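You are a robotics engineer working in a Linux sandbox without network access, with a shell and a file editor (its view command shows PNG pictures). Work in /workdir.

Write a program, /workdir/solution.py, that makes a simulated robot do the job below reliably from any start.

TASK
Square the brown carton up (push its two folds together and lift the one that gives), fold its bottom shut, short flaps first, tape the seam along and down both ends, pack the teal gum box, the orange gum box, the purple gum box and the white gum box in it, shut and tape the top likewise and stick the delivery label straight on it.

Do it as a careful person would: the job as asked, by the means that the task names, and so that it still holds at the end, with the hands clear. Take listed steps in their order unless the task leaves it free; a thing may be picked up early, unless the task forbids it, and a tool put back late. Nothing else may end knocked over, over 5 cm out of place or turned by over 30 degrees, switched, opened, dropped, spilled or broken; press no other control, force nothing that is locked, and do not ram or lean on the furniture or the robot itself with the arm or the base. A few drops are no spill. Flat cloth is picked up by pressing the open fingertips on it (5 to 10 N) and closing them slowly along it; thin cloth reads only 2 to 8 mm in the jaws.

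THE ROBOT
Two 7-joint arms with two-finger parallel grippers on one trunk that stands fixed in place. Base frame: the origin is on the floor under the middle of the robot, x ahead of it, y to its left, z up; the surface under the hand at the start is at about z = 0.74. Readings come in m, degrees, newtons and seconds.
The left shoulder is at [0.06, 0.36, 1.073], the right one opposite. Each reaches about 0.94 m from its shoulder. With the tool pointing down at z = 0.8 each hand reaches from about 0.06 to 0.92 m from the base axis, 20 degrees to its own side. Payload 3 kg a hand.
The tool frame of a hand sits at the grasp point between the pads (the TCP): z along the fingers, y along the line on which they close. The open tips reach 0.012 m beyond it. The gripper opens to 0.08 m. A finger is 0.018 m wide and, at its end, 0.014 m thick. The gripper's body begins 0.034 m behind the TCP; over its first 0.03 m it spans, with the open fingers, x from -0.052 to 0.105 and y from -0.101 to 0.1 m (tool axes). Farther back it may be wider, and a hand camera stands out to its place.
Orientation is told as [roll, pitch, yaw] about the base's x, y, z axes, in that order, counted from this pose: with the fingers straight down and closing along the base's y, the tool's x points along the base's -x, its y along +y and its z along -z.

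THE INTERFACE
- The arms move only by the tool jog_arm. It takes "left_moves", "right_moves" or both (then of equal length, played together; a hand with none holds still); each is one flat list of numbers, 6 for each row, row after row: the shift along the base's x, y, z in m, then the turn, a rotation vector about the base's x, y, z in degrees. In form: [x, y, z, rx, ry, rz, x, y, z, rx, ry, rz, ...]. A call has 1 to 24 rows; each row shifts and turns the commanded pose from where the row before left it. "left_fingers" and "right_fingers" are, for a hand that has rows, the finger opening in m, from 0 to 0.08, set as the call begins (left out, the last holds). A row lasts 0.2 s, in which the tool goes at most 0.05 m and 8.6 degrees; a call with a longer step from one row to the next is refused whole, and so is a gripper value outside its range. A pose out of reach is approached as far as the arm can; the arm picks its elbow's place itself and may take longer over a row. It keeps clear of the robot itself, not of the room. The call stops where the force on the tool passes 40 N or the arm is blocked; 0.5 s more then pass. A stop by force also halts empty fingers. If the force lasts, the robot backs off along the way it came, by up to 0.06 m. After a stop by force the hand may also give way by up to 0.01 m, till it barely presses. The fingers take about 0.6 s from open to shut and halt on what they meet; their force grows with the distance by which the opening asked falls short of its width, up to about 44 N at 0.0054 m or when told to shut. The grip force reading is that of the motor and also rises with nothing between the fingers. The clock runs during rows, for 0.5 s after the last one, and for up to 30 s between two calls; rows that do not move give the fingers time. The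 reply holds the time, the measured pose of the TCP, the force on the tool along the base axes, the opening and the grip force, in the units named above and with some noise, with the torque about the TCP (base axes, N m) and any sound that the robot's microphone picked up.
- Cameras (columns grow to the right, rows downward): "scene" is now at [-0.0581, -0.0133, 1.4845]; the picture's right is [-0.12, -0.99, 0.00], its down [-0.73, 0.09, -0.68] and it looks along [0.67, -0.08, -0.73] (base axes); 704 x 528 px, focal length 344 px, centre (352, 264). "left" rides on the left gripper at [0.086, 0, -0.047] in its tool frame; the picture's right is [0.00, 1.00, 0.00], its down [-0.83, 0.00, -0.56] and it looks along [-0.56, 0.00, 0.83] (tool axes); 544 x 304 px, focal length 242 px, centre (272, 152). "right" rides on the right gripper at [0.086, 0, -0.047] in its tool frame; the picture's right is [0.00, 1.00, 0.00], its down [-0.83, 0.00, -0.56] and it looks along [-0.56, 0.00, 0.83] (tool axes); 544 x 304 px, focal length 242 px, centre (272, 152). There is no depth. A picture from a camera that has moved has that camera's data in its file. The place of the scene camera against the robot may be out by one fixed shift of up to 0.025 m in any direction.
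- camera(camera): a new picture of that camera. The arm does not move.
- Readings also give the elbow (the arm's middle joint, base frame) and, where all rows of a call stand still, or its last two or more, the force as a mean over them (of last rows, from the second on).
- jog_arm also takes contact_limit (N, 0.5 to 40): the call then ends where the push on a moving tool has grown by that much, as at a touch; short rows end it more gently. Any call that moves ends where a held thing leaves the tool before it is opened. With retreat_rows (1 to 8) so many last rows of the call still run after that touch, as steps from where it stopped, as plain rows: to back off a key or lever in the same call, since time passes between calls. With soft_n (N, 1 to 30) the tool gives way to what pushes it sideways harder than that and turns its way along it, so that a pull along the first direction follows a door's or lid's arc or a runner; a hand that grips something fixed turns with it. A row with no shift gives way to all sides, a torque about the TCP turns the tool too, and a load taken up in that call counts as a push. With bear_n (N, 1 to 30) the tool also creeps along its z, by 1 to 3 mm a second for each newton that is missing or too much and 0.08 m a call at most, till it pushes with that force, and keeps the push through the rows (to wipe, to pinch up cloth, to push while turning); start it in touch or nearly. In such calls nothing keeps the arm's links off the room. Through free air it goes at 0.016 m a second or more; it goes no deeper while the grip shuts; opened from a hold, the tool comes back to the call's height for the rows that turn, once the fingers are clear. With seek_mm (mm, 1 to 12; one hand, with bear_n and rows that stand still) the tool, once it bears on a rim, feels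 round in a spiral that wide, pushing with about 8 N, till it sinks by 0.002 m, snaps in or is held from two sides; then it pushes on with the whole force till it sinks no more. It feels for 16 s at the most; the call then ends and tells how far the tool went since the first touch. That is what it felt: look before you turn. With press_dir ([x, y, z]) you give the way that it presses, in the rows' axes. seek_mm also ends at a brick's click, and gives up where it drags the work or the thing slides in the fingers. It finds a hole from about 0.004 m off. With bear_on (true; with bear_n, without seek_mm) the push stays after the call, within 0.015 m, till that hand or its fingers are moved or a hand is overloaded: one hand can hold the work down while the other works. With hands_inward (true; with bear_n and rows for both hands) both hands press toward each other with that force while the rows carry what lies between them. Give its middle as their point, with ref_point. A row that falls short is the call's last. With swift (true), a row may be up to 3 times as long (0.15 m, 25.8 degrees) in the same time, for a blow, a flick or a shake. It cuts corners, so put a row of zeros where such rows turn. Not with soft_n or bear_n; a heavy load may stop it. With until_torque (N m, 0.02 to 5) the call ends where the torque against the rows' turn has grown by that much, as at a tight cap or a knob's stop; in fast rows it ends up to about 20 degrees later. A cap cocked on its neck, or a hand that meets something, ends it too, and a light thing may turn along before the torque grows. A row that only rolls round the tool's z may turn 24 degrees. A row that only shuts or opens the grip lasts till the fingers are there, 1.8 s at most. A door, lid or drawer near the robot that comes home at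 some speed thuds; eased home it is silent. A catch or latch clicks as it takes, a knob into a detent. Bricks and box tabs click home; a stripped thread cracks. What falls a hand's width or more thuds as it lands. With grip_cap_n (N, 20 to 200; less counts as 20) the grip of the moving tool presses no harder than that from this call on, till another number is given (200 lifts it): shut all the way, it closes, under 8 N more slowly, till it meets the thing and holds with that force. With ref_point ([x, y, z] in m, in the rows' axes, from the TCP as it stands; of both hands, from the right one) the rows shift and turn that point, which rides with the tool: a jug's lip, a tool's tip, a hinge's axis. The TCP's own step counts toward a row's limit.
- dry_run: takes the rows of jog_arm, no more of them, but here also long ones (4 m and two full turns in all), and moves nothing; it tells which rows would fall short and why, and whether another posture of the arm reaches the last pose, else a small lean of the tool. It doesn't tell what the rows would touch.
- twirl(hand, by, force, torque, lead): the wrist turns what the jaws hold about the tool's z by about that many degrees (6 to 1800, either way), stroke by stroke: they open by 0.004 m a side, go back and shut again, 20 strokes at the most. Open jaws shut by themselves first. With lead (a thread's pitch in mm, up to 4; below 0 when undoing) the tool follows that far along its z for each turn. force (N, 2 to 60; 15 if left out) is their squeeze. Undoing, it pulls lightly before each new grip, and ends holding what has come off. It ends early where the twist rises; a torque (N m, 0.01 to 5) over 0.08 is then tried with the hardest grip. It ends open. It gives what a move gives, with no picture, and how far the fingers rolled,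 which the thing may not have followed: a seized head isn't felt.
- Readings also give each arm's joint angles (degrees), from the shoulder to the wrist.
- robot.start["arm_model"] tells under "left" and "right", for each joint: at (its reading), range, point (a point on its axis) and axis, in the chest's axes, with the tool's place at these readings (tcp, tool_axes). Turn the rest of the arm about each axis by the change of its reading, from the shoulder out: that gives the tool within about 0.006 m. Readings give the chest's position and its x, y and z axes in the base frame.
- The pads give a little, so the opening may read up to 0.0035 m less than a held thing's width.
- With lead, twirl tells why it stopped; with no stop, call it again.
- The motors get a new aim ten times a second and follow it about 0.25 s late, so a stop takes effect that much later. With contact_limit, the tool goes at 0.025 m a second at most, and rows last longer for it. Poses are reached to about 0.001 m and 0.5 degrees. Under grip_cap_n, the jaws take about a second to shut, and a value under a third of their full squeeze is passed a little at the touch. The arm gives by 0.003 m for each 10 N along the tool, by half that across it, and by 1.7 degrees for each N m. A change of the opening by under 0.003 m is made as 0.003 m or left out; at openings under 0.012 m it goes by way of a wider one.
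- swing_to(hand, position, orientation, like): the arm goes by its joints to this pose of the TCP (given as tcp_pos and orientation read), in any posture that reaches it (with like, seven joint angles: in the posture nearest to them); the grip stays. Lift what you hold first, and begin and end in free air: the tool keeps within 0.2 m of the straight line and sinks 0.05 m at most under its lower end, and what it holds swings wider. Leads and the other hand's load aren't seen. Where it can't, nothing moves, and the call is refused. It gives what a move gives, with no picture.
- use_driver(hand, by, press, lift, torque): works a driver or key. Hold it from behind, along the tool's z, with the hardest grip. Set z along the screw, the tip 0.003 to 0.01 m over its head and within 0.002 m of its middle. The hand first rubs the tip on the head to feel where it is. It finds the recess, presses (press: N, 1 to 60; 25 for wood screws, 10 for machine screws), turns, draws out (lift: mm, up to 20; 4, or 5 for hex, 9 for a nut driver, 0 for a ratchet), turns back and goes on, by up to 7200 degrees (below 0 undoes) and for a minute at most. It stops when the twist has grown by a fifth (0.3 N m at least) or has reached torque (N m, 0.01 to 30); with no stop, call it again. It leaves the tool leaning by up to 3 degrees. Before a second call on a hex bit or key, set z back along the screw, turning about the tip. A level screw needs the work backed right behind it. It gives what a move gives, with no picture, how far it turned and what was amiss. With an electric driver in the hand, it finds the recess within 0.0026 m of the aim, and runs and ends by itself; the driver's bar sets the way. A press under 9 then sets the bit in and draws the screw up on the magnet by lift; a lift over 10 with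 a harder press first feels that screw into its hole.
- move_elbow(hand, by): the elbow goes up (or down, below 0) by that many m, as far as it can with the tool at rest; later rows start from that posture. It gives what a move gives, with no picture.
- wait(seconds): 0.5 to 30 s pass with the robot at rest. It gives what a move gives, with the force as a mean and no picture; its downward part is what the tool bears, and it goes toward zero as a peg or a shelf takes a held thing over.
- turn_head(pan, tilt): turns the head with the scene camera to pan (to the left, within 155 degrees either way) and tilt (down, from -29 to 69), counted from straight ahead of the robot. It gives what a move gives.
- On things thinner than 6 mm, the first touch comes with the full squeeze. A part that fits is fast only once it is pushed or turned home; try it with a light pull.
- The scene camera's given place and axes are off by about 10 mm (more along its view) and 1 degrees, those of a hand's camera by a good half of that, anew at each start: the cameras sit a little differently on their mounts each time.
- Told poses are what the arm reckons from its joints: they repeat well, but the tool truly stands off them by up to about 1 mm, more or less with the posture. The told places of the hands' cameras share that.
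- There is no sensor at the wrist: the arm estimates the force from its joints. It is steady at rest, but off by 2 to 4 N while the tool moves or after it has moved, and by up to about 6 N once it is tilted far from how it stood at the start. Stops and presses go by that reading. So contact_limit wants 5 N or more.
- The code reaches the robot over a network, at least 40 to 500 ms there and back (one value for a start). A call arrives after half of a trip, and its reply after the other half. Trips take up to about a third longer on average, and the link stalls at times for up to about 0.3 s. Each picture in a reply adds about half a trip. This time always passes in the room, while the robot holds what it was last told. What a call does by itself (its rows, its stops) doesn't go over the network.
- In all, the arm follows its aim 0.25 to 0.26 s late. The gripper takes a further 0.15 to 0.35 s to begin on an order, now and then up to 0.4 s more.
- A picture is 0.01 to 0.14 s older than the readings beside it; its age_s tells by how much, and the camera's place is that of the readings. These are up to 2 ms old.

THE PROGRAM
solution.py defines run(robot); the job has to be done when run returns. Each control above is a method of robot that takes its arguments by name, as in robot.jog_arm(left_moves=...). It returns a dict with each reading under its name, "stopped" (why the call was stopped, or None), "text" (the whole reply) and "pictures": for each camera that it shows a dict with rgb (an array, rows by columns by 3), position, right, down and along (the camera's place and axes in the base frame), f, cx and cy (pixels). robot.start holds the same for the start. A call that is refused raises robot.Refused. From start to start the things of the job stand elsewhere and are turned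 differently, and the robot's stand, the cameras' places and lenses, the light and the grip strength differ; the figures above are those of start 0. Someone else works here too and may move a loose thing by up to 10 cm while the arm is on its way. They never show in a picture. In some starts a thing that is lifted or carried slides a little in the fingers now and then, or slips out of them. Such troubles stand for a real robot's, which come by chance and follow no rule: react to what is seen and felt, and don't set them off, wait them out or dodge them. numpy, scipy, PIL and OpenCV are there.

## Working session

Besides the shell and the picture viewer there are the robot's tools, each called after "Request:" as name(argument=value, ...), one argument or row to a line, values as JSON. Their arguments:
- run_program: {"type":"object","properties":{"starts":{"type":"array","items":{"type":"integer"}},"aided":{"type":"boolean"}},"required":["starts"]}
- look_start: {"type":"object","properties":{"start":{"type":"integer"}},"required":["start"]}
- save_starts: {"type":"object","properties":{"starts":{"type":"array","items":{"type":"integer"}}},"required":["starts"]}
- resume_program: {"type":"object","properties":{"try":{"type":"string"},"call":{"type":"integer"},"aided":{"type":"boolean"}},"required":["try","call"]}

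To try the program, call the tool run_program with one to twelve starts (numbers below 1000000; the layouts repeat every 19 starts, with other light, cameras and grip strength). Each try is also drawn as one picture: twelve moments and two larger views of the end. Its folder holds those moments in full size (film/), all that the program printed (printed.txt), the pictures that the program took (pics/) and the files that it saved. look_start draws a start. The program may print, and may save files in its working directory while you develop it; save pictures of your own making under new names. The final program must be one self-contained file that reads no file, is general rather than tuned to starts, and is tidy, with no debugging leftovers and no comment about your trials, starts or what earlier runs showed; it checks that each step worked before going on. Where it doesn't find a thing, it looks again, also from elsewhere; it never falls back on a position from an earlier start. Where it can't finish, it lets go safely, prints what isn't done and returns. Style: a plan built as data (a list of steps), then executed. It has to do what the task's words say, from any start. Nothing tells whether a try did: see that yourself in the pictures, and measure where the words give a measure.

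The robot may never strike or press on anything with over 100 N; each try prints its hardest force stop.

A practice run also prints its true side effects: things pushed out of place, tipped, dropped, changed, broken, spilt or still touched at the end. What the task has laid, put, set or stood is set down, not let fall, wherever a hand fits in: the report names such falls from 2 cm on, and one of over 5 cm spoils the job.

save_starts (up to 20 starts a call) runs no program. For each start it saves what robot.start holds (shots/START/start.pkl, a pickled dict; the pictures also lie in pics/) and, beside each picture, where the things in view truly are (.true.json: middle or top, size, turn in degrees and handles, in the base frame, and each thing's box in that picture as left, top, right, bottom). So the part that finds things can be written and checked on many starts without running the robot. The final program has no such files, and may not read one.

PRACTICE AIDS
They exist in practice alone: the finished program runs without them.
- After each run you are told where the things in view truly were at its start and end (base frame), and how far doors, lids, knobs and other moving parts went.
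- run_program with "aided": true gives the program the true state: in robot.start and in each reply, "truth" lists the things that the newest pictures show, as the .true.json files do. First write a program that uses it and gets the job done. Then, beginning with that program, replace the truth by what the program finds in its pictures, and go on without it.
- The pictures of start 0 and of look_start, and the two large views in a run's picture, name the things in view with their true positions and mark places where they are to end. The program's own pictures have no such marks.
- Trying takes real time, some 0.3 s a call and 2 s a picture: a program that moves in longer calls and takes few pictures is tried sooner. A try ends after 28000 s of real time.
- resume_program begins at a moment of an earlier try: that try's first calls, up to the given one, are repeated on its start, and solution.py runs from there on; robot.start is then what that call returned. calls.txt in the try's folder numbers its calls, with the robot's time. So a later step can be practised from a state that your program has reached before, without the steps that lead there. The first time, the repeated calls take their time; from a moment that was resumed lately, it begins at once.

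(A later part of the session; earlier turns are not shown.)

```bash
cd /workdir; cat src/p4_job.py
```

```text
# ---------------------------------------------------------------- what is known of the bench

COLOURS = ('teal', 'orange', 'purple', 'white')
SLOTS = np.array([on_table(0.46, y) for y in (0.59, 0.49, 0.39, 0.29)] + [on_table(0.36, 0.26)])
OPENING_PLACE = vec(0.47, 0.0, -90)
STAGES = {
    'flat': flat_carton(),
    'square': carton(tilt=rot(X, 90)),
    'standing': carton(),
    'short flaps in': carton((90, 0)),
    'bottom shut': carton((90, 50)),
    'bottom taped': carton((90, 90)),
    'on end': carton((90, 90), tilt=rot(Y, 90)),
    'open': carton((0, 0), (90, 90), 93),
    'spread': carton((0, -55), (90, 90), 93),
    'top short flaps in': carton((58, -55), (90, 90), 93),
    'top shut': carton((88, 47), (90, 90), 93),
    'sealed': carton((90, 90), (90, 90), 93),
}
# Places from which the bench is searched: the camera's x, its y outwards from the middle of the hand's half, z, yaw.
LOOKOUTS = ((0.40, 0.04, 1.08, 0), (0.52, 0.02, 1.14, 0), (0.58, 0.22, 1.12, 90), (0.64, 0.08, 1.12, 135),
            (0.5, 0.34, 1.14, 70), (0.36, 0.2, 1.14, 20))
HALVES = {'left': on_table(0.63, 0.10), 'right': on_table(0.63, -0.28)}


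class Job:
    """The robot, and where the things were last seen."""

    def __init__(self, robot):
        self.rig = Rig(robot)
        self.stage, self.carton = 'flat', None
        self.boxes, self.packed, self.carried = {}, {}, None
        self.gun_home, self.gun_away = None, False
        self.label = self.ground = None
        self.work = vec(0.53, 0.0, 5)
        self.views, self.viewed_at = [], None

    def scan(self):
        """Pictures of the bench from one lookout after the other; yields all that were taken so far."""
        views, hands = [], self.rig.free_hands()
        self.rig.go_home()
        for x, out, z, yaw in LOOKOUTS:
            self.rig.fly({hand: camera_pose(vec(x, HALVES[hand][1] + out * SIDE[hand], z), HALVES[hand],
                                            -yaw * SIDE[hand]) for hand in hands})
            views = views + [self.rig.look(hand) for hand in hands]
            yield views

    def seek(self, what, find, views=()):
        """Find a thing in these pictures, or else in new ones from more and more places."""
        found = find(views) if views else None
        if found is None:
            found = next((found for found in map(find, self.scan()) if found is not None), None)
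            self.rig.go_home()
        if found is None:
            raise Trouble(f'the {what} is not to be seen')
        return found

    def watch(self):
        """The pictures of the free hands from their home poses; new ones if anything has moved since."""
        self.rig.go_home()
        if self.viewed_at != self.rig.moves:
            self.views, self.viewed_at = [self.rig.look(hand) for hand in self.rig.free_hands()], self.rig.moves
        return self.views

    def sight(self, *stages):
        """Find the carton, and tell which of these stages it is at."""
        self.stage, self.carton = self.seek('carton', partial(find_carton, stages, self.carton), self.watch())
        return self.stage

    def room_at(self, points):
        cells = (points - GRID[0, 0])[:, :2] / CELL
        return ndimage.map_coordinates(self.ground, cells.T, order=1, mode='nearest')

    def other_boxes(self, colour=None):
        return [box for name, box in self.boxes.items() if name != colour]

    def obstacles(self, but=None):
        """Places and sizes of the loose things that a hand has to stay clear of."""
        things = self.other_boxes(but) + [(self.label, (0.08, 0.05, LABEL_HEIGHT))]
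        if self.stage != 'flat':
            things.append((self.carton, 2 * abs(STAGES[self.stage].points).max(0) * (1, 1, 0.5) + BOARD))
        return things

    def seek_box(self, colour, views=()):
        def taken(spot):
            return (self.ground is not None and self.room_at(spot[None])[0] < -0.03
                    or any(np.hypot(*(spot - place)[:2]) < 0.03 for place, _ in self.other_boxes(colour)))

        self.boxes[colour] = self.seek(colour + ' gum box', partial(find_box, colour=colour, skip=taken), views)

    def check_box(self, colour, hand):
        """Make sure that the hand's camera shows the box where it should be; if not, search for it."""
        found = refind_box([self.rig.look(hand)], self.boxes[colour])
        if found is None:
            self.rig.climb(hand)
            self.seek_box(colour)
            raise Trouble(f'the {colour} gum box was not where it should be')
        self.boxes[colour] = found


def find_carton(stages, expected, views):
    """The stage and place that fit best, searched near the expected place first and then on the whole bench."""
    fits = []
    for area, enough in (((expected, 0.024, 10, 0.008), 0.42), ((vec(0.58, -0.08, 0), 0.24, 180, 0.012), 0.36)):
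        fits += [(stage, *STAGES[stage].search(views[:4], *area)) for stage in stages]
        stage, place, match = max(fits, key=itemgetter(2))
        if match > min(enough, 0.35 if stage == 'flat' else 1):
            return stage, place
    return None


def find_flat_carton(views):
    place, match = STAGES['flat'].search(views[:4], vec(0.62, -0.12, 0), 0.24, 180, 0.012)
    return place if match > 0.36 else None


def survey(job):
    rig = job.rig
    views = next(views for views in job.scan() if len(views) == 8)
    rig.mounts = calibrate(views)
    job.carton = job.seek('carton', find_flat_carton, views)
    job.gun_home, _ = job.seek('tape gun', find_gun, views)
    job.label = job.seek('label', find_label, views)
    for colour in COLOURS:
        job.seek_box(colour, views)
    job.work[0] = np.clip(job.label[0] - 0.235, 0.515, 0.53)
    job.ground = standing_ground(views, job.boxes.values(), job.label)


# ---------------------------------------------------------------- taking and setting down

HAND = np.vstack([patch((-0.02, 0.02), (-0.1, 0.1), -0.034), patch((-0.052, -0.03), (-0.016, 0.016), -0.046),
                  patch((0.075, 0.107), (-0.016, 0.016), -0.05), patch((-0.045, 0.045), (-0.1, 0.1), -0.1)])
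FINGER = np.vstack([patch((-0.009, 0.009), (0, 0.014), 0.012), patch((-0.01, 0.01), (0, 0.026), -0.022)])


def clearance(job, pose, opening, things):
    """How far the open hand stays from these things and from all that stands at the back of the bench."""
    finger = FINGER + Y * opening / 2
    points = np.vstack([HAND, finger, finger * (1, -1, 1)]) @ pose[1].T + pose[0]
    apart, above = job.room_at(points), points[:, 2] - TABLE - 0.08
    gaps = [np.where(apart > 0, np.maximum(apart, above), (above + 2.5 * apart) / 2)]
    for place, size in things:
        gaps.append((abs(unplaced(points, place)) - np.multiply(size, (0.5, 0.5, 1))).max(1))
    return np.min(gaps)


def roomiest(job, strokes, things):
    """The hand and the stroke of its fingertips that leave the most room."""
    options = []
    for hand, stroke in product(HANDS, strokes):
        if all(within_reach(hand, pose) for pose in stroke) and stroke[-1][0][0] > 0.38:
            start, end = (clearance(job, pose, 0.012, things) for pose in stroke)
            options.append((3 * min(start, 0.01) + min(end, 0.1) + 0.01 * SIDE[hand] * stroke[0][0][1], hand, stroke))
    if not options:
        raise Trouble('no hand can get at the thing')
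    return max(options, key=itemgetter(0))[1:]


def draw_out(job, place, size, things):
    """Slide a thing that leaves the hand no room into the open, pressing on the trailing part of its top."""
    strokes = []
    for way in range(90, 271, 45):
        behind = 1 / max(abs(heading(way - place[2])[:2]) / np.multiply(size[:2], 0.5)) - 0.01
        pose = at(placed(Z * size[2], place) - heading(way) * behind, lean(heading(way), 25), x=-0.009)
        strokes.append([pose, shifted(pose, heading(way) * 0.08)])
    job.rig.slide(*roomiest(job, strokes, things), 7, 0.012)


def descend_and_grip(rig, hand, pose, width):
    rig.move({hand: raised(pose, 0.06)})
    if rig.move({hand: pose}, 0.005, touch=12):
        raise Trouble('the fingers met something on the way down')
    rig.grip(hand, 0.0)
    if not rig.holds(hand, width):
        rig.grip(hand, 0.08 if rig.holds(hand) else 0.012)
        raise Trouble('the grip is not as wide as it should be')


def set_down(rig, hand, pose, width, opening):
    rig.move({hand: raised(pose, 0.03)}, 0.03)
    if not rig.holds(hand, width):
        raise Trouble('the load has left the fingers')
    rig.move({hand: pose}, 0.005, touch=10)
    rig.grip(hand, opening)


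# ---------------------------------------------------------------- gum boxes

Grasp = namedtuple('Grasp', 'cost room hand pose width slot')
BOX_LENGTH, BOX_WIDTH, BOX_HEIGHT = BOX_RESTS[0]


def gape(width):
    return min(0.08, width + 0.022)


def grasps(job, colour):
    """The ways to take a box and set it on a free slot, each with a cost that is lower the safer it is."""
    place, size = job.boxes[colour]
    free = [slot for slot in SLOTS
            if all(np.hypot(*(slot - other)[:2]) > 0.085 for other, _ in job.other_boxes(colour))]
    for hand, quarter, tilt in product(HANDS, range(4), (0, 15, 25)):
        width = size[1 - quarter % 2]
        pose = placed(Z * (size[2] - 0.001), place), lean(-heading(place[2] + 90 * quarter), tilt)
        ends = [(slot + Z * size[2], lean(Y * SIDE[hand], tilt)) for slot in free]
        ends = [end for end in ends if within_reach(hand, end) and within_reach(hand, raised(end, 0.13))]
        if ends and within_reach(hand, pose) and within_reach(hand, raised(pose, 0.13)):
            room = min(clearance(job, pose, gape(width), job.obstacles(colour)), 0.012)
            cost = (-1000 * room + abs(tilt) / 15 + 3 * (width > 0.06) + (hand == 'right')
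                    + abs(tilt_and_yaw(hand, pose[1])[1] + 30 * SIDE[hand]) / 90)
            yield Grasp(cost, room, hand, pose, width, ends[0])


def best_grasp(job, colour):
    return min(grasps(job, colour), key=itemgetter(0), default=Grasp(np.inf, 0, *[None] * 4))


def pick_box(job, colour, hand, pose, width):
    """Look at a box again from just above it, and grip it."""
    before = job.boxes[colour][0]
    job.rig.hover(hand, drawn_back(pose, 0.13), gape(width))
    job.check_box(colour, hand)
    now = job.boxes[colour][0]
    pose = turned(pose, on_table(*before[:2]), rot(Z, now[2] - before[2]), on_table(*now[:2]))
    descend_and_grip(job.rig, hand, pose, width)


def lay_flat(job, colour):
    """Push a box that stands on a narrow side over, near its top."""
    rig, (place, size) = job.rig, job.boxes[colour]
    strokes = [[at(placed(vec(0, way * s, size[2] - 0.006), place), down(place[2] + 90 * facing)) for s in (-0.04, 0.02)]
               for way, facing in product((1, -1), repeat=2)]
    hand, (start, end) = roomiest(job, strokes, job.obstacles(colour))
    rig.hover(hand, raised(start, 0.06), 0.012)
    if not rig.move({hand: start}, 0.005, touch=12):
        rig.move({hand: end}, 0.006)
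    rig.climb(hand)


def in_slot(job, colour):
    place, size = job.boxes[colour]
    return size == BOX_RESTS[0] and np.hypot(*(SLOTS[:, :2] - place[:2]).T).min() < 0.03


def park(job, colour):
    """Bring a box a step nearer to lying flat on a slot."""
    rig, (place, size), grasp = job.rig, job.boxes[colour], best_grasp(job, colour)
    if grasp.room < 0.006:
        draw_out(job, place, size, job.obstacles(colour))
        job.seek_box(colour)
    elif size != BOX_RESTS[0]:
        lay_flat(job, colour)
        job.seek_box(colour)
    else:
        hand, height = grasp.hand, 0.1 if job.stage == 'flat' else 0.19
        pick_box(job, colour, hand, grasp.pose, grasp.width)
        rig.rise([hand], height)
        rig.fly({hand: raised(grasp.slot, height)})
        turn = bearing(grasp.slot[1][:, 1]) - bearing(grasp.pose[1][:, 1])
        job.boxes[colour] = vec(*grasp.slot[0][:2], place[2] + turn), size
        try:
            set_down(rig, hand, grasp.slot, grasp.width, gape(grasp.width))
        finally:
            rig.move({hand: drawn_back(grasp.slot, 0.13)}, rest=1)
            job.check_box(colour, hand)
        rig.climb(hand)


def loose_boxes(job):
    return [colour for colour in job.boxes if not in_slot(job, colour)]


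def clear_bench(job):
    """Set the boxes aside, the easiest first."""
    for _ in range(2 * len(COLOURS)):
        if loose_boxes(job):
            park(job, min(loose_boxes(job), key=lambda colour: best_grasp(job, colour).cost))


def lower_stack(job):
    """The end of the carton that holds fewer boxes, and the height of its top."""
    count, end = min((list(job.packed.values()).count(end), end) for end in (-1, 1))
    return end, 2 * BOARD + count * BOX_HEIGHT


def pack(job, colour):
    """Carry a box in from the side and lay it on the lower of the two stacks in the carton."""
    rig = job.rig
    clear_bench(job)
    middle, along, across = bearings(job.carton)
    end, level = lower_stack(job)
    place, _ = job.boxes[colour]
    pick_box(job, colour, 'left', (placed(Z * (BOX_HEIGHT + 0.002), place), down(wrap(place[2] + 45, 180) - 45)), BOX_WIDTH)
    job.carried = colour
    pose = middle + along * end * 0.04 + Z * max(0.0665, level + BOX_HEIGHT + 0.002), frame(-Z, -along * end)
    over = at_height(pose, 0.21)
    rig.rise(['left'], 0.1)
    rig.fly({'left': shifted(over, across * 0.2)})
    rig.move({'left': over}, rest=1)
    set_down(rig, 'left', pose, BOX_WIDTH, BOX_WIDTH + 0.008)
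    rig.climb('left')


def find_inside(job, colour, views):
    """The end of the carton at which the pictures show this box in it, or None."""
    for spot in blobs(views, colour, lower_stack(job)[1] + BOX_HEIGHT, BOX_WIDTH):
        along, across, _ = unplaced(spot, job.carton)
        if abs(along) < 0.08 and abs(across) < 0.055:
            return 1 if along > 0 else -1
    return None


def is_packed(job, colour):
    job.sight('spread')
    if colour != job.carried:
        return False
    end = find_inside(job, colour, job.views)
    if end is None:
        middle = on_table(*job.carton[:2])
        job.rig.fly({'right': ASIDE['right'], 'left': camera_pose(middle + Z * 0.36, middle, job.carton[2])})
        end = find_inside(job, colour, [job.rig.look('left')])
    if end is None:
        job.seek_box(colour)
    else:
        job.packed[colour] = end
        del job.boxes[colour]
    job.carried = None
    return end is not None
```

```bash
cd /workdir; cat src/p5_steps.py src/p6_plan.py
```

```text
# ---------------------------------------------------------------- moving the carton

def carton_is(job, stage, *earlier, place=None):
    """Whether the carton is at this stage rather than at an earlier one, and near a place if one is given."""
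    return job.sight(stage, *earlier) == stage and (place is None or close_to(job.carton, place, 0.02, 6))


def drag(job, spot, twist, goal):
    """Press the open fingers on a spot of the carton and slide it to `goal`."""
    start = job.carton
    change = vec(*(goal - start)[:2], wrap(goal[2] - start[2]))
    twist += 180 * (abs(wrap(start[2] + change[2] / 2 + twist - 58)) > 90)
    places = [start + change * (f, f, max(0, 2 * f - 1)) for f in np.arange(13) / 12]
    job.rig.slide('right', [at(placed(spot, place), down(place[2] + twist)) for place in places], 12, 0.08)
    job.carton = goal


def centre_flat(job):
    drag(job, vec(0.0625, 0, 0.009), 90, OPENING_PLACE)


def square_up(job):
    """Squeeze the two folds together, lift the right one and lead it past the upright, as the creases spring back."""
    rig = job.rig
    middle, along, _ = bearings(job.carton)

    def left(x, z, tilt=15):
        return at(middle + along * x + Z * z, lean(-along, tilt), x=-0.009)

    def right(x, z):
        return at(middle + along * x + Z * z, lean(along, 15), x=-0.009)

    def arc(angle, bite, squeeze=0.002):
        return right(0.095 - squeeze + (0.125 - bite) * cos(angle), 0.0045 + (0.125 - bite) * sin(angle))

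    rig.fly({'left': left(-0.11, 0.15), 'right': right(0.235, 0.15)}, 0.05)
    rig.move({'left': left(-0.11, 0.04), 'right': right(0.235, 0.04)})
    rig.move({'left': left(-0.11, 0.0048), 'right': right(0.235, 0.0087)}, 0.005)
    rig.move({'left': left(-0.089, 0.0048), 'right': right(0.215, 0.0087)}, 0.004)
    rig.move({'right': [arc(angle, 0.003, 0.003) for angle in (8, 14, 20)]}, 0.005)
    rig.move({'right': [arc(angle, 0.003, 0.003) for angle in (30, 40)]}, 0.008)
    rig.move({'left': [left(-0.09, 0.0062, 21), left(-0.09, 0.0078, 27), left(-0.09, 0.009, 32)],
              'right': [arc(angle, 0.002, 0.003) for angle in (50, 60, 70)]}, 0.008)
    rig.move({'right': [arc(76, 0.004), arc(82, 0.007)]}, 0.008)
    rig.move({'left': [left(-0.11, 0.012, 32), left(-0.22, 0.1, 32)]}, 0.02)
    rig.move({'right': [arc(angle, np.interp(angle, (90, 130), (0.006, 0.002)))
                        for angle in (90, 100, 110, 120, 128, 134)]}, 0.008, rest=2)
    rig.dwell(6)
    rig.move({'right': [arc(angle, 0.002) for angle in range(130, 85, -10)]}, 0.008, rest=2)
    rig.move({'right': arc(90, -0.05)}, 0.01)
    rig.move({'left': left(-0.22, 0.25, 32), 'right': arc(90, -0.12)})


def roll_over(rig, axis, half, start, goal, first, lift, yaw, tilt=64, roll=90):
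    """Hug two opposite walls at the point `start`, roll the carton about axis and set that point at `goal`."""
    def hands(gap, done, height=0.0):
        turn = rot(Z, yaw * done) @ rot(axis, roll * done - first)
        return each(lambda side: turned(at(start + axis * side * (half + gap), lean(-axis * side, -tilt), x=0.009),
                                        start, turn, start + (goal - start) * done + Z * height))

    squeeze = -0.004
    rig.fly(hands(0.04, 0, 0.12), 0.04)
    rig.move(hands(0.025, 0), 0.02)
    rig.move(hands(squeeze, 0), 0.005, rest=2)
    swing = [hands(squeeze, f, 0.015 + lift * sin(180 * f)) for f in np.arange(13) / 12]
    rig.move({hand: [poses[hand] for poses in swing] for hand in HANDS}, 0.02, 8)
    rig.move(hands(squeeze, 1), 0.005, rest=2)
    rig.move(hands(0.026, 1), 0.01)
    rig.move(hands(0.046, 1, 0.1))
    back = rot(rot(Z, yaw) @ axis, first - roll)
    rig.move({hand: (point + Z * 0.04, back @ axes) for hand, (point, axes) in rig.aim.items()})


def stand_up(job):
    """Roll the squared carton onto its top flaps, so that its bottom is up."""
    middle, along, _ = bearings(job.carton)
    yaw = wrap(OPENING_PLACE[2] - job.carton[2])
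    job.carton = OPENING_PLACE
    roll_over(job.rig, -along, 0.099, middle + Z * 0.0665, on_table(*OPENING_PLACE[:2]) + Z * 0.1115, 35, 0.03, yaw, 60)


def turn_lengthwise(job):
    """Carry the carton by a long flap to the work place, with its seam pointing away from the robot."""
    rig = job.rig
    start = vec(*job.carton[:2], wrap(job.carton[2] - 45, 180) + 45)

    def pose(place, height=0.0):
        return placed(vec(0, HALF_WIDTH, ON_LEGS + 0.045 + height), place), frame(-Z, heading(place[2]))

    rig.fly({'left': pose(start, 0.08), 'right': ASIDE['right']}, 0.04)
    rig.move({'left': pose(start)}, 0.01)
    rig.grip('left', 0.0)
    job.carton = job.work
    rig.move({'left': pose(start, 0.02)}, 0.01)
    rig.move({'left': flight('left', pose(start, 0.02), pose(job.work, 0.02))})
    rig.move({'left': pose(job.work)}, 0.006, rest=2)
    rig.grip('left', 0.04)
    rig.rise(['left'], 0.08)


def tip_over(job, grip, goal, first, lift, roll=90):
    """Roll the carton away from the robot onto the work place; grip and goal are (ahead, up) from its middle."""
    start = vec(*job.carton[:2], wrap(job.carton[2], 180))
    job.carton = job.work
    roll_over(job.rig, heading(start[2] + 90), 0.0665, placed(vec(grip[0], 0, grip[1]), start),
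              placed(vec(goal[0], 0, goal[1]), job.work), first, lift, job.work[2] - start[2], roll=roll)


# ---------------------------------------------------------------- flaps

def flap_point(place, out, reach, crease, angle, radius, off):
    """A point `radius` from the crease of a flap that is folded in by `angle`, and `off` outside it."""
    return (on_table(*place[:2]) + out * reach + Z * crease + radius * (Z * cos(angle) - out * sin(angle))
            + off * (out * cos(angle) + Z * sin(angle)))


def fold_short(job, height, ends, cameras, sway, angle):
    """Push both short flaps in with the inner fingers and hold them there, so that they stay down."""
    rig = job.rig

    def pose(side, angle, gap=0.0):
        out, camera = ends * side, cameras[side]
        tilt = np.interp(angle, (135, 153), (12, 0))
        axes = rot(np.cross(camera, Z), sway) @ frame(-Z * cos(tilt) - out * sin(tilt), camera)
        radius = np.interp(angle, (15, 75, 90, 153), (0.045, 0.038, 0.024, 0.03))
        point = flap_point(job.carton, out, HALF_LENGTH + gap, height - BOARD, angle, radius, 0.002)
        return at(point, axes, y=-np.sign(axes[:, 1] @ out) * (0.054 if angle < 78 else 0.04))

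    angles = [*range(0, angle - 4, 15), angle]
    rig.fly(each(lambda side: raised(pose(side, 0, 0.025), 0.06)), 0.08)
    rig.move(each(lambda side: pose(side, 0, 0.025)), 0.015)
    rig.move(each(lambda side: [pose(side, a) for a in angles]), 0.008, rest=2)
    rig.dwell(7)
    rig.move(each(lambda side: [pose(side, a) for a in angles[-2:4:-1]]), 0.006)
    rig.move(each(lambda side: raised(pose(side, 60), 0.03)), 0.01)
    rig.rise(HANDS, 0.07)


def fold_bottom_short(job):
    left_end = heading(wrap(job.carton[2] - 90, 180) + 90)
    near_side = np.cross(Z, left_end)
    fold_short(job, ON_LEGS, left_end, {1: near_side, -1: near_side}, 14, 153)


def fold_top_short(job):
    _, along, across = bearings(job.carton)
    fold_short(job, UPRIGHT, along, {1: across, -1: -across}, 0, 106)


def long_flap_pose(place, height, side, angle, gap=0.0):
    """A hand that bears from outside on the long flap on its side, which is folded in by `angle`."""
    out = heading(place[2] + 90) * side
    tilt = np.interp(angle, (-75, 0), (65, 40))
    radius = np.interp(angle, (15, 45, 60, 75), (0.045, 0.042, 0.03, 0.028))
    point = flap_point(place, out, HALF_WIDTH + gap, height, angle, radius, 0.002)
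    return at(point, lean(out, tilt), x=-0.009 if angle < 90 - tilt else 0.009)


def release_long(rig, pose):
    rig.dwell(7)
    rig.move(each(lambda side: [pose(side, 75), pose(side, 60), pose(side, 40, 0.01)]), 0.008)
    rig.rise(HANDS, 0.1)


def fold_bottom_long(job):
    rig, pose = job.rig, partial(long_flap_pose, job.carton, ON_LEGS)
    rig.fly(each(lambda side: raised(pose(side, 0, 0.04), 0.09)), 0.05)
    rig.move(each(lambda side: pose(side, 0, 0.02)), 0.015)
    rig.move(each(lambda side: [pose(side, angle) for angle in (*range(0, 80, 15), 92)]), 0.008, rest=2)
    release_long(rig, pose)


def fold_top_long(job):
    """The left hand holds the short flaps down until the right long flap lies on them, then folds its own."""
    rig, pose = job.rig, partial(long_flap_pose, job.carton, UPRIGHT)
    middle, _, across = bearings(job.carton)
    hold = at(middle + across * 0.04 + Z * UPRIGHT, lean(across, 5))
    angles = (*range(-75, 80, 15), 96)
    rig.fly({'right': raised(pose(-1, -75, 0.05), 0.12)}, 0.06)
    rig.fly({'left': raised(hold, 0.1)}, 0.08)
    rig.move({'left': raised(hold, 0.045), 'right': pose(-1, -75, 0.05)}, 0.02)
    rig.move({'right': pose(-1, -75)}, 0.015)
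    rig.move({'left': raised(hold, -0.006)}, 0.008, rest=2)
    rig.move({'right': [pose(-1, angle) for angle in angles]}, 0.008, rest=2)
    rig.move({'left': raised(hold, 0.1)})
    rig.fly({'left': raised(pose(1, -75, 0.05), 0.12)}, 0.06)
    rig.move({'left': [pose(1, -75, 0.05), pose(1, -75)]}, 0.02)
    rig.move({'left': [pose(1, angle) for angle in angles]}, 0.008, rest=2)
    release_long(rig, pose)


def spread_flaps(job):
    """Bend the long flaps outwards, to make room for the hand."""
    rig = job.rig

    def pose(side, angle, gap=0.0):
        out = heading(job.carton[2] + 90) * side
        return at(flap_point(job.carton, out, HALF_WIDTH, UPRIGHT, -angle, 0.045, -0.002 - gap), lean(out, 22), x=0.009)

    rig.fly(each(lambda side: raised(pose(side, 0, 0.016), 0.07)), 0.05)
    rig.move(each(lambda side: pose(side, 0, 0.016)), 0.015)
    rig.move(each(lambda side: [pose(side, angle) for angle in (*range(0, 95, 15), 100)]), 0.008, rest=2)
    rig.dwell(5)
    rig.move(each(lambda side: [pose(side, angle) for angle in (80, 60, 40)]), 0.01)
    rig.rise(HANDS, 0.1)


# ---------------------------------------------------------------- tape

ROLLER = GUN_ROLLER * (-1, 1, 1)        # in the frame of the hand that holds the gun
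TURNING_PLACE = vec(0.44, -0.24, -60)


def gun_grasp(place, back=0.0, turn=0):
    return placed(vec(-back, 0, GUN_HEIGHT / 2), place), down(place[2] + turn)


def see_gun(job, place):
    """Look for the gun from above the place where it should be, and else on the whole bench."""
    job.rig.hover('right', raised(gun_grasp(place, turn=180 * (not within_reach('right', gun_grasp(place)))), 0.16), 0.06)
    found = find_gun([job.rig.look('right')])
    if found is None:
        job.rig.climb('right')
        found = job.seek('tape gun', find_gun)
    return found


def turn_gun_over(rig):
    """Pass the gun to the left hand, which takes it from its other side and lays it down."""
    giver = vec(0.6, -0.2, TABLE + 0.28), frame(Y, Z)
    taker = giver[0] + Z * 0.025, frame(-Y, Z)
    rig.fly({'right': giver}, tip=ROLLER)
    rig.fly({'left': drawn_back(taker, 0.08)}, 0.06)
    rig.move({'left': taker}, 0.01, rest=1)
    rig.grip('left', 0.0)
    if not rig.holds('left', HANDLE):
        raise Trouble('the left hand has not got the gun')
    rig.grip('right', 0.06)
    rig.move({'right': drawn_back(giver, 0.1)}, 0.02)
    rig.fly({'right': ASIDE['right']})
    pose = gun_grasp(TURNING_PLACE, 0.025)
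    rig.fly({'left': raised(pose, 0.1)}, tip=ROLLER)
    set_down(rig, 'left', pose, HANDLE, 0.06)
    rig.climb('left')


def recover_gun(job):
    """Bring a gun that has left the fingers back to its place, the right side up."""
    rig = job.rig
    place, upside_down = job.seek('tape gun', find_gun)
    for _ in range(6):
        if not upside_down and close_to(place, job.gun_home, 0.02, 10):
            job.gun_away = False
            return
        turn = 180 * (not within_reach('right', gun_grasp(place)))
        if clearance(job, gun_grasp(place, turn=turn), 0.06, job.obstacles()) < 0.01:
            roll = placed(GUN_ROLL * (1, -1 if upside_down else 1, 1), place)
            draw_out(job, vec(*roll[:2], place[2]), (0.03, 0.03, GUN_HEIGHT), job.obstacles())
            place, upside_down = job.seek('tape gun', find_gun)
            continue
        before, (place, upside_down) = place, see_gun(job, place)
        if close_to(place, before, 0.01, 6):
            descend_and_grip(rig, 'right', gun_grasp(place, turn=turn), HANDLE)
            rig.rise(['right'], 0.24, 0.03)
            place = TURNING_PLACE if upside_down else job.gun_home
            if upside_down and not turn:
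                turn_gun_over(rig)
            else:
                rig.fly({'right': raised(gun_grasp(place, turn=turn), 0.24)})
                set_down(rig, 'right', gun_grasp(place, turn=turn), HANDLE, 0.06)
                rig.climb('right')
            place, upside_down = see_gun(job, place)
        if rig.aim['right'][0][2] < TABLE + CRUISE:
            rig.climb('right')
    raise Trouble('the tape gun is not back in its place')


def gun_rest(job):
    """Where the gun is held just off the bench, clear of the things at the back."""
    return shifted(gun_grasp(job.gun_home), Z * 0.07 - X * 0.12)


def take_gun(job):
    before, (job.gun_home, _) = job.gun_home, see_gun(job, job.gun_home)
    if not close_to(job.gun_home, before, 0.01, 6):
        raise Trouble('the tape gun was not where it should be')
    descend_and_grip(job.rig, 'right', gun_grasp(job.gun_home), HANDLE)
    job.gun_away = True
    job.rig.move({'right': [raised(gun_grasp(job.gun_home), 0.05), gun_rest(job)]}, 0.03)


def return_gun(job):
    rig, pose = job.rig, gun_grasp(job.gun_home)
    rig.fly({'right': gun_rest(job)}, tip=ROLLER)
    set_down(rig, 'right', pose, HANDLE, 0.06)
    rig.move({'right': raised(pose, 0.16)}, rest=1)
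    found = find_gun([rig.look('right')])
    job.gun_away = found is None or found[1] or not close_to(found[0], job.gun_home, 0.02, 10)
    rig.climb('right')


def lay_tape(job, height):
    """Run the gun up the far end, along the seam and down the near end, and tip it there to cut."""
    rig = job.rig
    middle, along, across = bearings(job.carton)
    top = middle + Z * (height + BOARD / 2)

    def gun(s, z, tilt):
        """The roller `s` from the middle towards the robot and `z` over the top, the handle leaning the same way."""
        return at(top - along * s + Z * z, frame(across, rot(across, -tilt) @ Z), *ROLLER)

    def run_gun(points, step=0.006):
        rig.move({'right': [gun(*point) for point in points]}, step, 5, rest=2)

    def twist():
        return rig.torque('right') @ across

    near_hold = at(top - along * 0.07, lean(-along, 10), x=-0.009)
    far_hold = at(top + along * 0.045 + across * 0.048, lean(across, 30), x=-0.009)
    rig.fly({'left': raised(near_hold, 0.12)}, 0.058)
    rig.move({'left': raised(near_hold, 0.06)})
    rig.move({'left': raised(near_hold, -0.005)}, 0.006, rest=2)

    rig.fly({'right': shifted(gun(-0.1, -0.02, -4), -across * 0.24)}, tip=ROLLER)
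    rig.move({'right': [shifted(gun(-0.135, -0.048, -4), -across * 0.12), gun(-0.135, -0.048, -4)]}, 0.03)
    wall = rig.feel('right', lambda s: gun(s, -0.048, -4), -0.12, -0.09, lambda: -twist(), 0.8, 140)
    run_gun([(wall, -0.003, -4), (wall - 0.002, 0.018, -4), (wall + 0.016, 0.018, -4)])
    z = -rig.press('right', gun(wall + 0.016, 0, -4), -0.018, 0.01, 10, 0.003)
    run_gun([(wall + 0.049, z, -4)])
    rig.move({'left': [raised(near_hold, 0.08), shifted(near_hold, Z * 0.08 + across * 0.17)]})
    run_gun([(wall + 0.134, z, 8)], 0.01)

    rig.fly({'left': raised(far_hold, 0.05)}, 0.06)
    rig.press('left', far_hold, -0.008, 0.02, 18, 0.008)
    run_gun([(wall + 0.199, z, 5)], 0.008)
    run_gun([(wall + 0.21, z, 5), (wall + 0.222, z - 0.006, 8)], 0.004)
    run_gun([(wall + 0.222, z - 0.012, tilt) for tilt in range(12, 48, 5)])
    end = -rig.feel('right', lambda s: gun(-s, z - 0.02, 47), -wall - 0.22, -wall - 0.189, twist, 0.62, 85)
    run_gun([(end, z - 0.06, 47)])
    run_gun([(end, z - 0.06, 40)])
    run_gun([(end + 0.0034, z - 0.06, 32)])
    run_gun([(end + 0.025, z - 0.06, 34)])
    rig.move({'left': raised(far_hold, 0.08), 'right': shifted(gun(end + 0.03, -0.02, 25), -across * 0.125)})
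    rig.fly({'left': HOME['left'], 'right': shifted(gun(0.0, -0.01, 10), -across * 0.24)})


def tape_seam(job, height):
    rig = job.rig
    if job.gun_away:
        recover_gun(job)
        job.sight(job.stage)
    if not close_to(job.carton, job.work, 0.025, 7):
        tip_over(job, (0, height - 0.04), (0, height - 0.04), 0, 0, roll=0)
        job.sight(job.stage)
    take_gun(job)
    try:
        lay_tape(job, height)
    except Trouble:
        if rig.holds('right'):
            rig.rise(HANDS, 0.15, 0.02)
            rig.fly({'left': HOME['left'], 'right': shifted(rig.aim['right'], -Y * 0.25)})
        raise
    finally:
        if rig.holds('right'):
            return_gun(job)


def is_taped(job, height, stage, earlier):
    """Whether the flaps lie flat, with tape along the seam and down both ends."""
    if not carton_is(job, stage, earlier):
        return False
    middle, along, across = bearings(job.carton)
    top, yaw = middle + Z * height, job.carton[2]
    job.rig.fly({'left': camera_pose(middle + along * 0.22 + across * 0.08 + Z * 0.37, top + along * 0.1, yaw - 150),
                 'right': camera_pose(top - along * 0.24 - across * 0.14 + Z * 0.18, top - along * 0.1, yaw + 45)})
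    far, near = (job.rig.look(hand) for hand in HANDS)
    strip, down_the_end = (-0.01, 0.01), (height - 0.03, height - 0.012)
    parts = [(job.views + [far], patch((x, x + 0.04), strip, height)) for x in (-0.085, -0.02, 0.045)]
    parts += [([view], patch(x, strip, down_the_end)) for view, x in ((far, 0.1), (near, -0.1))]
    return min(coverage(views, 'tape', placed(points, job.carton)) for views, points in parts) > 0.5


# ---------------------------------------------------------------- label

ELBOW_OUT = [-31, 22, 66, 126, -104, 48, 28]     # keeps the left wrist bent while the fingers point ahead


def flat_hand(along, dip):
    """Tool axes with the fingers pointing along and `dip` downwards, one above the other."""
    return frame(along * cos(dip) - Z * sin(dip), np.cross(Z, along))


def label_station(job):
    return vec(0.52, min(-0.1, job.label[1] - 0.2), job.work[2])


def make_way(job):
    drag(job, Z * (UPRIGHT + BOARD / 2), 0, label_station(job))


def peel_label(job):
    rig = job.rig
    middle, along, _ = bearings(job.label)
    rig.fly({'right': ASIDE['right'],
             'left': camera_pose(middle - along * 0.2 + Z * 0.27, middle + Z * LABEL_HEIGHT, job.label[2])})
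    job.label = job.seek('label', find_label, [rig.look('left')])
    middle, along, _ = bearings(job.label)
    hinge = middle + along * (LABEL_TAB - 0.04) + Z * LABEL_HEIGHT
    axes = flat_hand(along, 35)
    around = at(hinge - along * 0.012 + Z * 0.008, axes, y=0.01 * np.sign(axes[2, 1]))
    pinch = at(hinge, axes, z=0.026)
    rig.fly({'left': HOME['left']})
    rig.swing('left', (vec(0.62, 0.08, 1.02), flat_hand(heading(10), 35)), ELBOW_OUT)
    rig.fly({'left': shifted(around, Z * 0.14 - along * 0.06)}, 0.02)
    rig.move({'left': shifted(around, -along * 0.04)}, 0.015)
    rig.move({'left': around}, 0.008, rest=2)
    rig.move({'left': pinch}, 0.003, jaws=0.0, rest=5)
    rig.move({'left': [shifted(pinch, Z * back / 2 - along * back) for back in (0.01, 0.03, 0.09)]}, 0.005)
    rig.rise(['left'], 0.12)


def stick_label(job):
    """Lay the label beside the seam, far end first, let go of its tab and press it on."""
    rig = job.rig
    peel_label(job)
    middle, along, across = bearings(job.carton)
    centre = middle + across * 0.033 + Z * (UPRIGHT + BOARD / 2)

    def pose(slope, height=0.0, back=0.0):
        hinge = centre + along * 0.04 + LABEL_PANEL * (Z * sin(slope) - along * cos(slope))
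        return at(hinge + Z * height, flat_hand(along, 58 - 0.44 * slope), z=0.027 + back)

    rig.fly({'left': pose(45, 0.08)})
    rig.move({'left': pose(45, 0.01)}, 0.02)
    rig.move({'left': [pose(slope) for slope in (45, 35, 25, 15, 7)] + [pose(0, 0.0005)]}, 0.005, rest=2)
    rig.move({'left': pose(0, 0.001)}, jaws=0.013, rest=4)
    rig.move({'left': pose(0, 0.001, 0.02)}, 0.005)
    rig.move({'left': pose(0, 0.05, 0.05)}, 0.01)
    press_label(job, centre)


def press_label(job, centre):
    rig, along = job.rig, heading(job.carton[2])
    spots = [at(centre + along * s, down(job.carton[2])) for s in (0.01, 0.03, -0.01, -0.03)]
    rig.fly({'left': raised(spots[0], 0.06)}, 0.018)
    for spot in spots:
        rig.move({'left': raised(spot, 0.02)}, 0.015)
        rig.press('left', spot, -0.008, 0.015, 10)
        rig.move({'left': raised(spot, 0.02)}, 0.006)
    rig.rise(['left'], 0.15)


def is_labelled(job):
    job.sight('sealed')
    for spot in blobs(job.views, 'white', UPRIGHT, 0.05):
        if (abs(unplaced(spot, job.carton)[:2]) < (HALF_LENGTH, HALF_WIDTH)).all():
            place, match = label(UPRIGHT + BOARD / 2).search(job.views, vec(*spot[:2], 0), 0.025, 90, 0.005)
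            return match > 0.5 and abs(wrap(place[2] - job.carton[2], 90)) < 8
    return False


# ---------------------------------------------------------------- the plan

Step = namedtuple('Step', 'name act done')


def reached(stage, *earlier):
    return lambda job: carton_is(job, stage, *earlier)


PLAN = [
    Step('find the things', survey, lambda job: job.ground is not None),
    Step('set the gum boxes aside', clear_bench, lambda job: not loose_boxes(job)),
    Step('draw the flat carton near', centre_flat, lambda job: carton_is(job, 'flat', place=OPENING_PLACE)),
    Step('square the carton up', square_up, reached('square', 'flat')),
    Step('stand it bottom up', stand_up, reached('standing', 'square')),
    Step('fold the short bottom flaps', fold_bottom_short, reached('short flaps in', 'standing')),
    Step('turn it lengthwise', turn_lengthwise, lambda job: carton_is(job, 'short flaps in', place=job.work)),
    Step('fold the long bottom flaps', fold_bottom_long, reached('bottom shut', 'short flaps in')),
    Step('tape the bottom', partial(tape_seam, height=ON_LEGS),
         lambda job: is_taped(job, ON_LEGS, 'bottom taped', 'bottom shut')),
    Step('put the tape gun back', recover_gun, lambda job: not job.gun_away),
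    Step('tip it on end', lambda job: tip_over(job, (0, 0.1115), (0, 0.099), 45, 0.04), reached('on end', 'bottom taped')),
    Step('tip it on its bottom', lambda job: tip_over(job, (-0.028, 0.099), (0, 0.0785), 55, 0.025),
         reached('open', 'on end')),
    Step('spread the long top flaps', spread_flaps, reached('spread', 'open')),
    *[Step(f'pack the {colour} gum box', partial(pack, colour=colour), partial(is_packed, colour=colour))
      for colour in COLOURS],
    Step('fold the short top flaps', fold_top_short, reached('top short flaps in', 'spread')),
    Step('fold the long top flaps', fold_top_long, reached('top shut', 'top short flaps in')),
    Step('tape the top', partial(tape_seam, height=UPRIGHT), lambda job: is_taped(job, UPRIGHT, 'sealed', 'top shut')),
    Step('put the tape gun back', recover_gun, lambda job: not job.gun_away),
    Step('make way to the label', make_way, lambda job: carton_is(job, 'sealed', place=label_station(job))),
    Step('stick the label on', stick_label, is_labelled),
]
ATTEMPTS = 6


def carry_out(job, step, troubles):
    """Do a step until its check passes; tells whether it has."""
    for attempt in range(ATTEMPTS + 1):
        try:
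            if step.done(job):
                return True
            if attempt < ATTEMPTS:
                step.act(job)
        except troubles as trouble:
            print(f'{step.name}: {trouble}')
            with suppress(*troubles):
                job.rig.let_go()
    return False


def run(robot):
    job = Job(robot)
    for number, step in enumerate(PLAN):
        if not carry_out(job, step, (Trouble, robot.Refused)):
            print('Not done:', '; '.join(later.name for later in PLAN[number:]))
            return
    print('The carton is packed, taped and labelled.')
```

```bash
cd /workdir/dev; cat build.py dbg.py S ed.py vv.py o2.py x1.py; ls ../runs | tail -12; ls ../runs/045_start9 | head -60
```

```text
"""build.py final | dev [first last [run_dir]] [extra.py]"""
import sys,glob,zlib,base64
src=''.join(open(f).read() for f in sorted(glob.glob('/workdir/src/p*.py')))
a=[x for x in sys.argv[1:] if not x.endswith('.py')]
if a[0]!='final':
    first,last=(int(a[1]),int(a[2])) if len(a)>1 else (0,99); res=None
    if len(a)>3:
        import pickle; raw=open('/workdir/runs/%s/state_%d.pkl'%(a[3],first),'rb').read(); res=base64.b64encode(zlib.compress(raw)).decode(); print('resume at call',pickle.loads(raw)['calls'])
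    src+='\nFIRST, LAST, RESUME = %d, %d, %r\n'%(first,last,res)+open('/workdir/dev/dbg.py').read()
    for x in sys.argv[1:]:
        if x.endswith('.py'): src+=open('/workdir/dev/'+x).read()
open('/workdir/solution.py','w').write(src); compile(src,'solution.py','exec'); print(len(src.split('\n')),'lines')


# ================= development add-on (never in the final program)
import pickle, time, traceback, zlib, base64
np.set_printoptions(precision=1, suppress=True, linewidth=200)
class DBG: calls = 0; truth = {}; tag = ''; t = 0; job = None; fmax = 0; last = []
def log(*a):
    with open('log.txt', 'a') as f: print('%d|%.0f' % (DBG.calls, DBG.t), *a, file=f)
class Spy:
    def __init__(s, r): s.r = r; s.start = r.start; s.Refused = r.Refused
    def __getattr__(s, n):
        def f(**k):
            DBG.calls += 1
            try: r = getattr(s.r, n)(**k)
            except s.Refused as e: log('REFUSED', n, str(e)[:200]); raise
            DBG.t = r.get('time', DBG.t)
            if n == 'camera':
                DBG.last = r.get('truth') or []
                for t in DBG.last:
                    o = DBG.truth.get(t['name'])
                    if o and ('gum' in t['name'] or 'gun' in t['name']) and 'centre' in t:
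                        d = np.subtract(t['centre'], o['centre']) * 1e3
                        if np.linalg.norm(d) > 3 and t['centre'][2] < .775 and o['centre'][2] < .775 and (np.linalg.norm(d) < 130 or t['tilt'] or np.hypot(*(SLOTS[:, :2] - t['centre'][:2]).T).min() > .006): log('   moved', t['name'], d, '->', t['centre'], t['yaw'], t['tilt'])
                    if 'gun' in t['name'] and t['centre'][2] > .8:
                        P, A = DBG.job.rig.pose('right'); log('   gun in hand', (np.array(t['centre']) - P) @ A * 1e3, (np.array(t['handles'][0]) - P) @ A * 1e3, t['tilt'])
                    DBG.truth[t['name']] = t
            else:
                for l in r['text'].split('\n'):
                    if 'out of reach' in l or 'sound' in l: log('  !', l[:160])
                if r.get('stopped'): log('  stop:', r['stopped'][:90])
                with open('trace.txt', 'a') as g:
                    print(DBG.calls, '%.0f' % DBG.t, n[:3], *['| %s %s F%s T%s w%.1f g%.0f j6=%d' % (h[0], np.int32(np.round(np.array(r[h + '_tcp_pos']) * 1e3)).tolist(), np.int32(np.round(r[h + '_contact_force'])).tolist(), np.round(r[h + '_wrist_torque'], 1).tolist(), r[h + '_opening'] * 1e3, r[h + '_grasp_force'], r[h + '_joint angles'][5]) for h in HANDS], file=g)
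                for h in HANDS:
                    if np.linalg.norm(r[h + '_contact_force']) > 30: log('  force', h, np.round(r[h + '_contact_force']))
            return r
        return f
_look = Rig.look
def look(s, hand):
    v = _look(s, hand)
    pic = dict(png=cv2.imencode('.png', v.rgb)[1], f=v.f, cx=v.middle[0] + .5, cy=v.middle[1] + .5, position=v.told[0], right=v.told[1][:, 0], down=v.told[1][:, 1], along=v.told[1][:, 2])
    with open('views.pkl', 'ab') as f: pickle.dump(dict(call=DBG.calls, tag=DBG.tag, pic=pic, hand=hand, tool=s.pose(hand), opening=s.opening(hand), mount=s.mounts[hand], truth=DBG.last, carton=DBG.job.carton), f)
    return v
Rig.look = look
def tline():
    s = []
    for n, t in DBG.truth.items():
        if n == 'brown carton': s.append('C%s y%s t%s' % (t.get('centre'), t.get('yaw'), t.get('tilt')))
        elif 'carton' in n and 'now' in t and (abs(t['now']) > 2): s.append('%s=%.0f' % (''.join(w[0] for w in n.split()[2:]), t['now']))
    return ' '.join(sorted(s))
_search = Shape.search
FITS = []
def search(s, views, near, reach, turn, stride=0.008):
    r = _search(s, views, near, reach, turn, stride); FITS.append((next((k for k, v in STAGES.items() if v is s), None), reach, r)); return r
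Shape.search = search
_sight = Job.sight
def sight(s, *st):
    FITS.clear()
    try: return _sight(s, *st)
    finally:
        log('   sight', *['%s%s %.2f %s' % (n, '*' * (re > .05), m, np.round(p * (1e3, 1e3, 1), 1).tolist() if n == s.stage else '') for n, re, (p, m) in FITS[:6] if n], '|', tline())
Job.sight = sight
_seek = Job.seek
def seek(s, what, find, views=()):
    m = s.rig.moves; r = _seek(s, what, find, views)
    if what != 'carton' or s.ground is None:
        p = r[0] if isinstance(r, tuple) else r; t = next((t for n, t in DBG.truth.items() if n == what or n in ('red ' + what, 'delivery ' + what, 'brown ' + what)), None); e = ''
        if t and 'centre' in t:
            c = placed(vec(-.045, -.0186, 0), (*t['centre'][:2], t['yaw'])) if 'gun' in what else t['centre']
            e = 'err %s tilt %s' % (vec((p[0] - c[0]) * 1e3, (p[1] - c[1]) * 1e3, wrap(p[2] - t['yaw'], 90)), t.get('tilt'))
        log('   seek', what, np.round(p * (1e3, 1e3, 1)).astype(int).tolist(), e, 'SCAN' * (m != s.rig.moves), r[1] if isinstance(r, tuple) and r[1] and r[1] != BOX_RESTS[0] else '')
    return r
Job.seek = seek
_init = Job.__init__
KEYS = ('stage', 'carton', 'boxes', 'packed', 'gun', 'gun_home', 'label', 'ground', 'work')
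def init(s, robot):
    _init(s, robot); DBG.job = s
    if RESUME:
        st = pickle.loads(zlib.decompress(base64.b64decode(RESUME))); s.rig.mounts = st.pop('mounts'); DBG.calls = st.pop('calls'); s.__dict__.update(st)
Job.__init__ = init
_carry = carry_out
def carry_out(job, step, troubles):
    k = PLAN0.index(step); DBG.tag = k
    st = {n: v for n, v in job.__dict__.items() if n not in ('rig', 'views', 'viewed_at')}; st.update(mounts=job.rig.mounts, calls=DBG.calls)
    pickle.dump(st, open('state_%d.pkl' % k, 'wb')); log('== %d %s' % (k, step.name))
    def act(job):
        try: step.act(job)
        except troubles as e: log('TROUBLE', e); raise
    return _carry(job, step._replace(act=act), troubles)
PLAN0 = list(PLAN); PLAN[:] = PLAN[FIRST:LAST]
_run = run
def run(robot):
    t0 = time.process_time()
    try: _run(Spy(robot))
    except Exception: log(traceback.format_exc()); raise
    log('END cpu %.0f' % (time.process_time() - t0))
    for n, t in DBG.truth.items():
        if 'gum' in n or 'label' in n or 'tape' in n: log('   ', n, {k: v for k, v in t.items() if k not in ('name', 'box', 'size')})
#!/bin/bash
# summary of the last batch (or $1): only unusual lines
cd /workdir/runs; n=${1:-$(ls | tail -1 | cut -c1-3)}; date +%T
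for d in ${n}_*; do echo "## $d"; grep -E "TROUBLE|REFUSED|SCAN|force |moved|!|\*|Trace|Error|END|LABEL|DROP" $d/log.txt | sed -E 's/; the commanded.*//; s/, /,/g; s/ \| C\[.*//' | cut -c1-${2:-150}; done
def sub(f,a,b):
    f='/workdir/src/'+f; p=open(f).read(); assert p.count(a)==1,(f,a,p.count(a)); open(f,'w').write(p.replace(a,b))
def fn(f,name,new):
    """replace the top-level def/class or method `name` by new text"""
    import re
    f='/workdir/src/'+f; p=open(f).read()
    m=re.search(r'^( *)(def|class) %s\b'%name,p,re.M); ind=m.group(1)
    e=re.search(r'\n\n+(?= {0,%d}[^ \n])|\n+\Z'%len(ind),p[m.end():]); end=m.end()+e.start()
    open(f,'w').write(p[:m.start()]+new.strip('\n')+p[end:] if new.strip() else p[:m.start()]+p[m.end()+e.end():])
import glob,pickle,time,sys
for f in sorted(glob.glob('/workdir/src/p*.py')): exec(open(f).read())
from sv import tile
np.set_printoptions(precision=2,suppress=True,linewidth=170)
def records(run):
    out=[]
    with open('/workdir/runs/%s/views.pkl'%run,'rb') as f:
        while True:
            try: out.append(pickle.load(f))
            except EOFError: return out
def mk(r):
    p=dict(r['pic']); p['rgb']=cv2.imdecode(p['png'],1); v=View(p,r['hand'],r['tool'],r['opening'],r['mount']); v.rec=r; v.T={t['name']:t for t in r['truth']}; return v
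def get(run,*calls):
    R={r['call']:r for r in records(run)}; return [mk(R[c]) for c in calls]
def draw(v,sh,place,scale=1):
    im=cv2.resize(v.rgb,None,fx=scale,fy=scale,interpolation=cv2.INTER_CUBIC); m=sh.seen_from(v,place)
    P=placed(sh.points[m],place); a=v.agreement(P[None],sh.tangents[m]@rot(Z,place[2]).T,'plain')[0]
    for p,q in zip(v.pixels(P),a): cv2.circle(im,tuple(np.int32(np.round((p+.5)*scale-.5)).tolist()),1,(0,255,0) if q>.3 else (0,0,255) if q>0 else (255,0,0),-1)
    return im
import sys,glob,pickle,time
for f in sorted(glob.glob('/workdir/src/p*.py')): exec(open(f).read())
import fake; from fake import Fake; from lay import things; from sv import load
CAL=pickle.load(open('cal.pkl','rb'))
Fake.dry=None
_sw=Fake.swing_to
def feel(s,hand,pose,start,limit,sense,goal,stiffness,stride=0.004):
    s.move({hand:pose(start)}); x=start+0.016 if limit<0 else (start+limit)/2; s.move({hand:pose(x)}); return x
Rig.feel=feel; Rig.holds=lambda s,h,width=None: True; Rig.look=lambda s,h: None
Job.sight=lambda s,*st: (s.rig.go_home(),st[0])[1]
def seek_box(s,c,views=()):
    if s.pending is not None: s.boxes[c]=(s.pending,BOX_RESTS[0]); s.pending=None
Job.seek_box=seek_box; Job.check_box=lambda s,c,h: None
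Job.seek=lambda s,what,find,views=(): s.gun if 'gun' in what else s.label
find_gun=lambda v: J.gun
coverage=lambda *a: 1
Rig.free_hands=lambda s: list(HANDS)
_do=draw_out
def draw_out(job,place,size,things):
    print('   DRAW',place); job.pending=place-(.08,0,0); _do(job,place,size,things)
def setup(s):
    global J
    T=things(s)
    if s<10: D,T2=load(s); T={**T2,**T}
    F=Fake(); J=Job(F); J.pending=None
    pl=lambda n,o=0: vec(*T[n]['centre'][:2],wrap(T[n]['yaw']+o))
    J.carton=pl('brown carton') if s!=9 else vec(.66,-.1,151); J.label=pl('delivery label',90)
    g=pl('red tape gun') if 'red tape gun' in T else vec(.66,-.46,0); J.gun_home=vec(*placed(vec(-.045,-.0186,0),g)[:2],g[2]); J.gun=J.gun_home,False
    J.boxes={c:(pl(c+' gum box',90),BOX_RESTS[0]) for c in COLOURS if c+' gum box' in T}
    J.work[0]=np.clip(J.label[0]-0.235,0.515,0.53)
    if s<10: J.ground=standing_ground([View(D[h+str(k)][0],h,D[h+str(k)][1],.08,CAL[s][h]) for h in HANDS for k in range(4)],J.boxes.values(),J.label)
    else:
        loc=unplaced(GRID,J.label); tk=(abs(loc[...,0]-.04)<.055)&(abs(loc[...,1])<.06); tk|=(GRID[...,0]>max(.76,J.label[0]+.02))&(GRID[...,1]>J.label[1]-.5); tk=np.maximum.accumulate(tk,axis=0)
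        J.ground=CELL*(ndimage.distance_transform_edt(~tk)-ndimage.distance_transform_edt(tk))
    def obst(P):
        d=ndimage.map_coordinates(J.ground,((P-GRID[0,0])[:,:2]/CELL).T,order=1,mode='nearest'); z=P[:,2]-TABLE
        leaf=P[:,1]<J.label[1]-.06; h=np.where(leaf,np.minimum(-2.7*d,.265),.08); h=np.where(d<0,h,0)
        a=np.where(d>0,np.maximum(d,z-.08*~leaf-0*leaf),np.where(leaf&(h<.265),(z-h)/2.9,z-h))
        return np.where(P[:,1]<J.label[1]-.5,1,a)
    F.obst=obst
    return F,J
if __name__=='__main__':
    which=[int(x) for x in sys.argv[2].split(',')]
    for s in eval(sys.argv[1]):
        F,J=setup(s); print('== start',s); J.rig.go_home()
        for k in which:
            st=PLAN[k]
            if k==0:
                for _ in J.scan(): pass
            else:
                if k==3: J.carton=OPENING_PLACE
                if k>6 and k!=22: J.carton=J.work
                if k==22: J.carton=label_station(J)
                if k in (4,5,6): J.carton=OPENING_PLACE
                try: st.act(J)
                except Trouble as e: print('TROUBLE',e)
            if k in(8,19): st.done(J)
            if 13<=k<=16: J.packed[COLOURS[k-13]]=lower_stack(J)[0]
            J.rig.go_home(); F.report('%d %s'%(k,st.name[:13]))
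def guntest(job):
    rig = job.rig
    for k in range(2):
        take_gun(job); rig.look('right')
        across = heading(95)
        p = at(vec(.55, -.3, 1.03), frame(across, Z), *((GUN_ROLLER - GUN_GRIP) * (-1, 1, -1)))
        rig.fly({'right': p}); rig.look('right')
        if k == 0: rig.look('left')
        rig.move({'right': shifted(p, -X * .1)}, 0.008); rig.look('right')
        return_gun(job); rig.look('right')
    job.tested = True
PLAN.append(Step('gun test', guntest, lambda job: hasattr(job, 'tested'))); PLAN0.append(PLAN[-1])
044_start16
044_start18
044_start4
044_start9
045_start0
045_start15
045_start2
045_start4
045_start5
045_start6
045_start7
045_start9
calls.txt
film
film.png
log.txt
pics
printed.txt
solution.py
state_0.pkl
state_1.pkl
state_2.pkl
state_3.pkl
state_4.pkl
state_5.pkl
state_6.pkl
state_7.pkl
state_8.pkl
trace.txt
views.pkl
```

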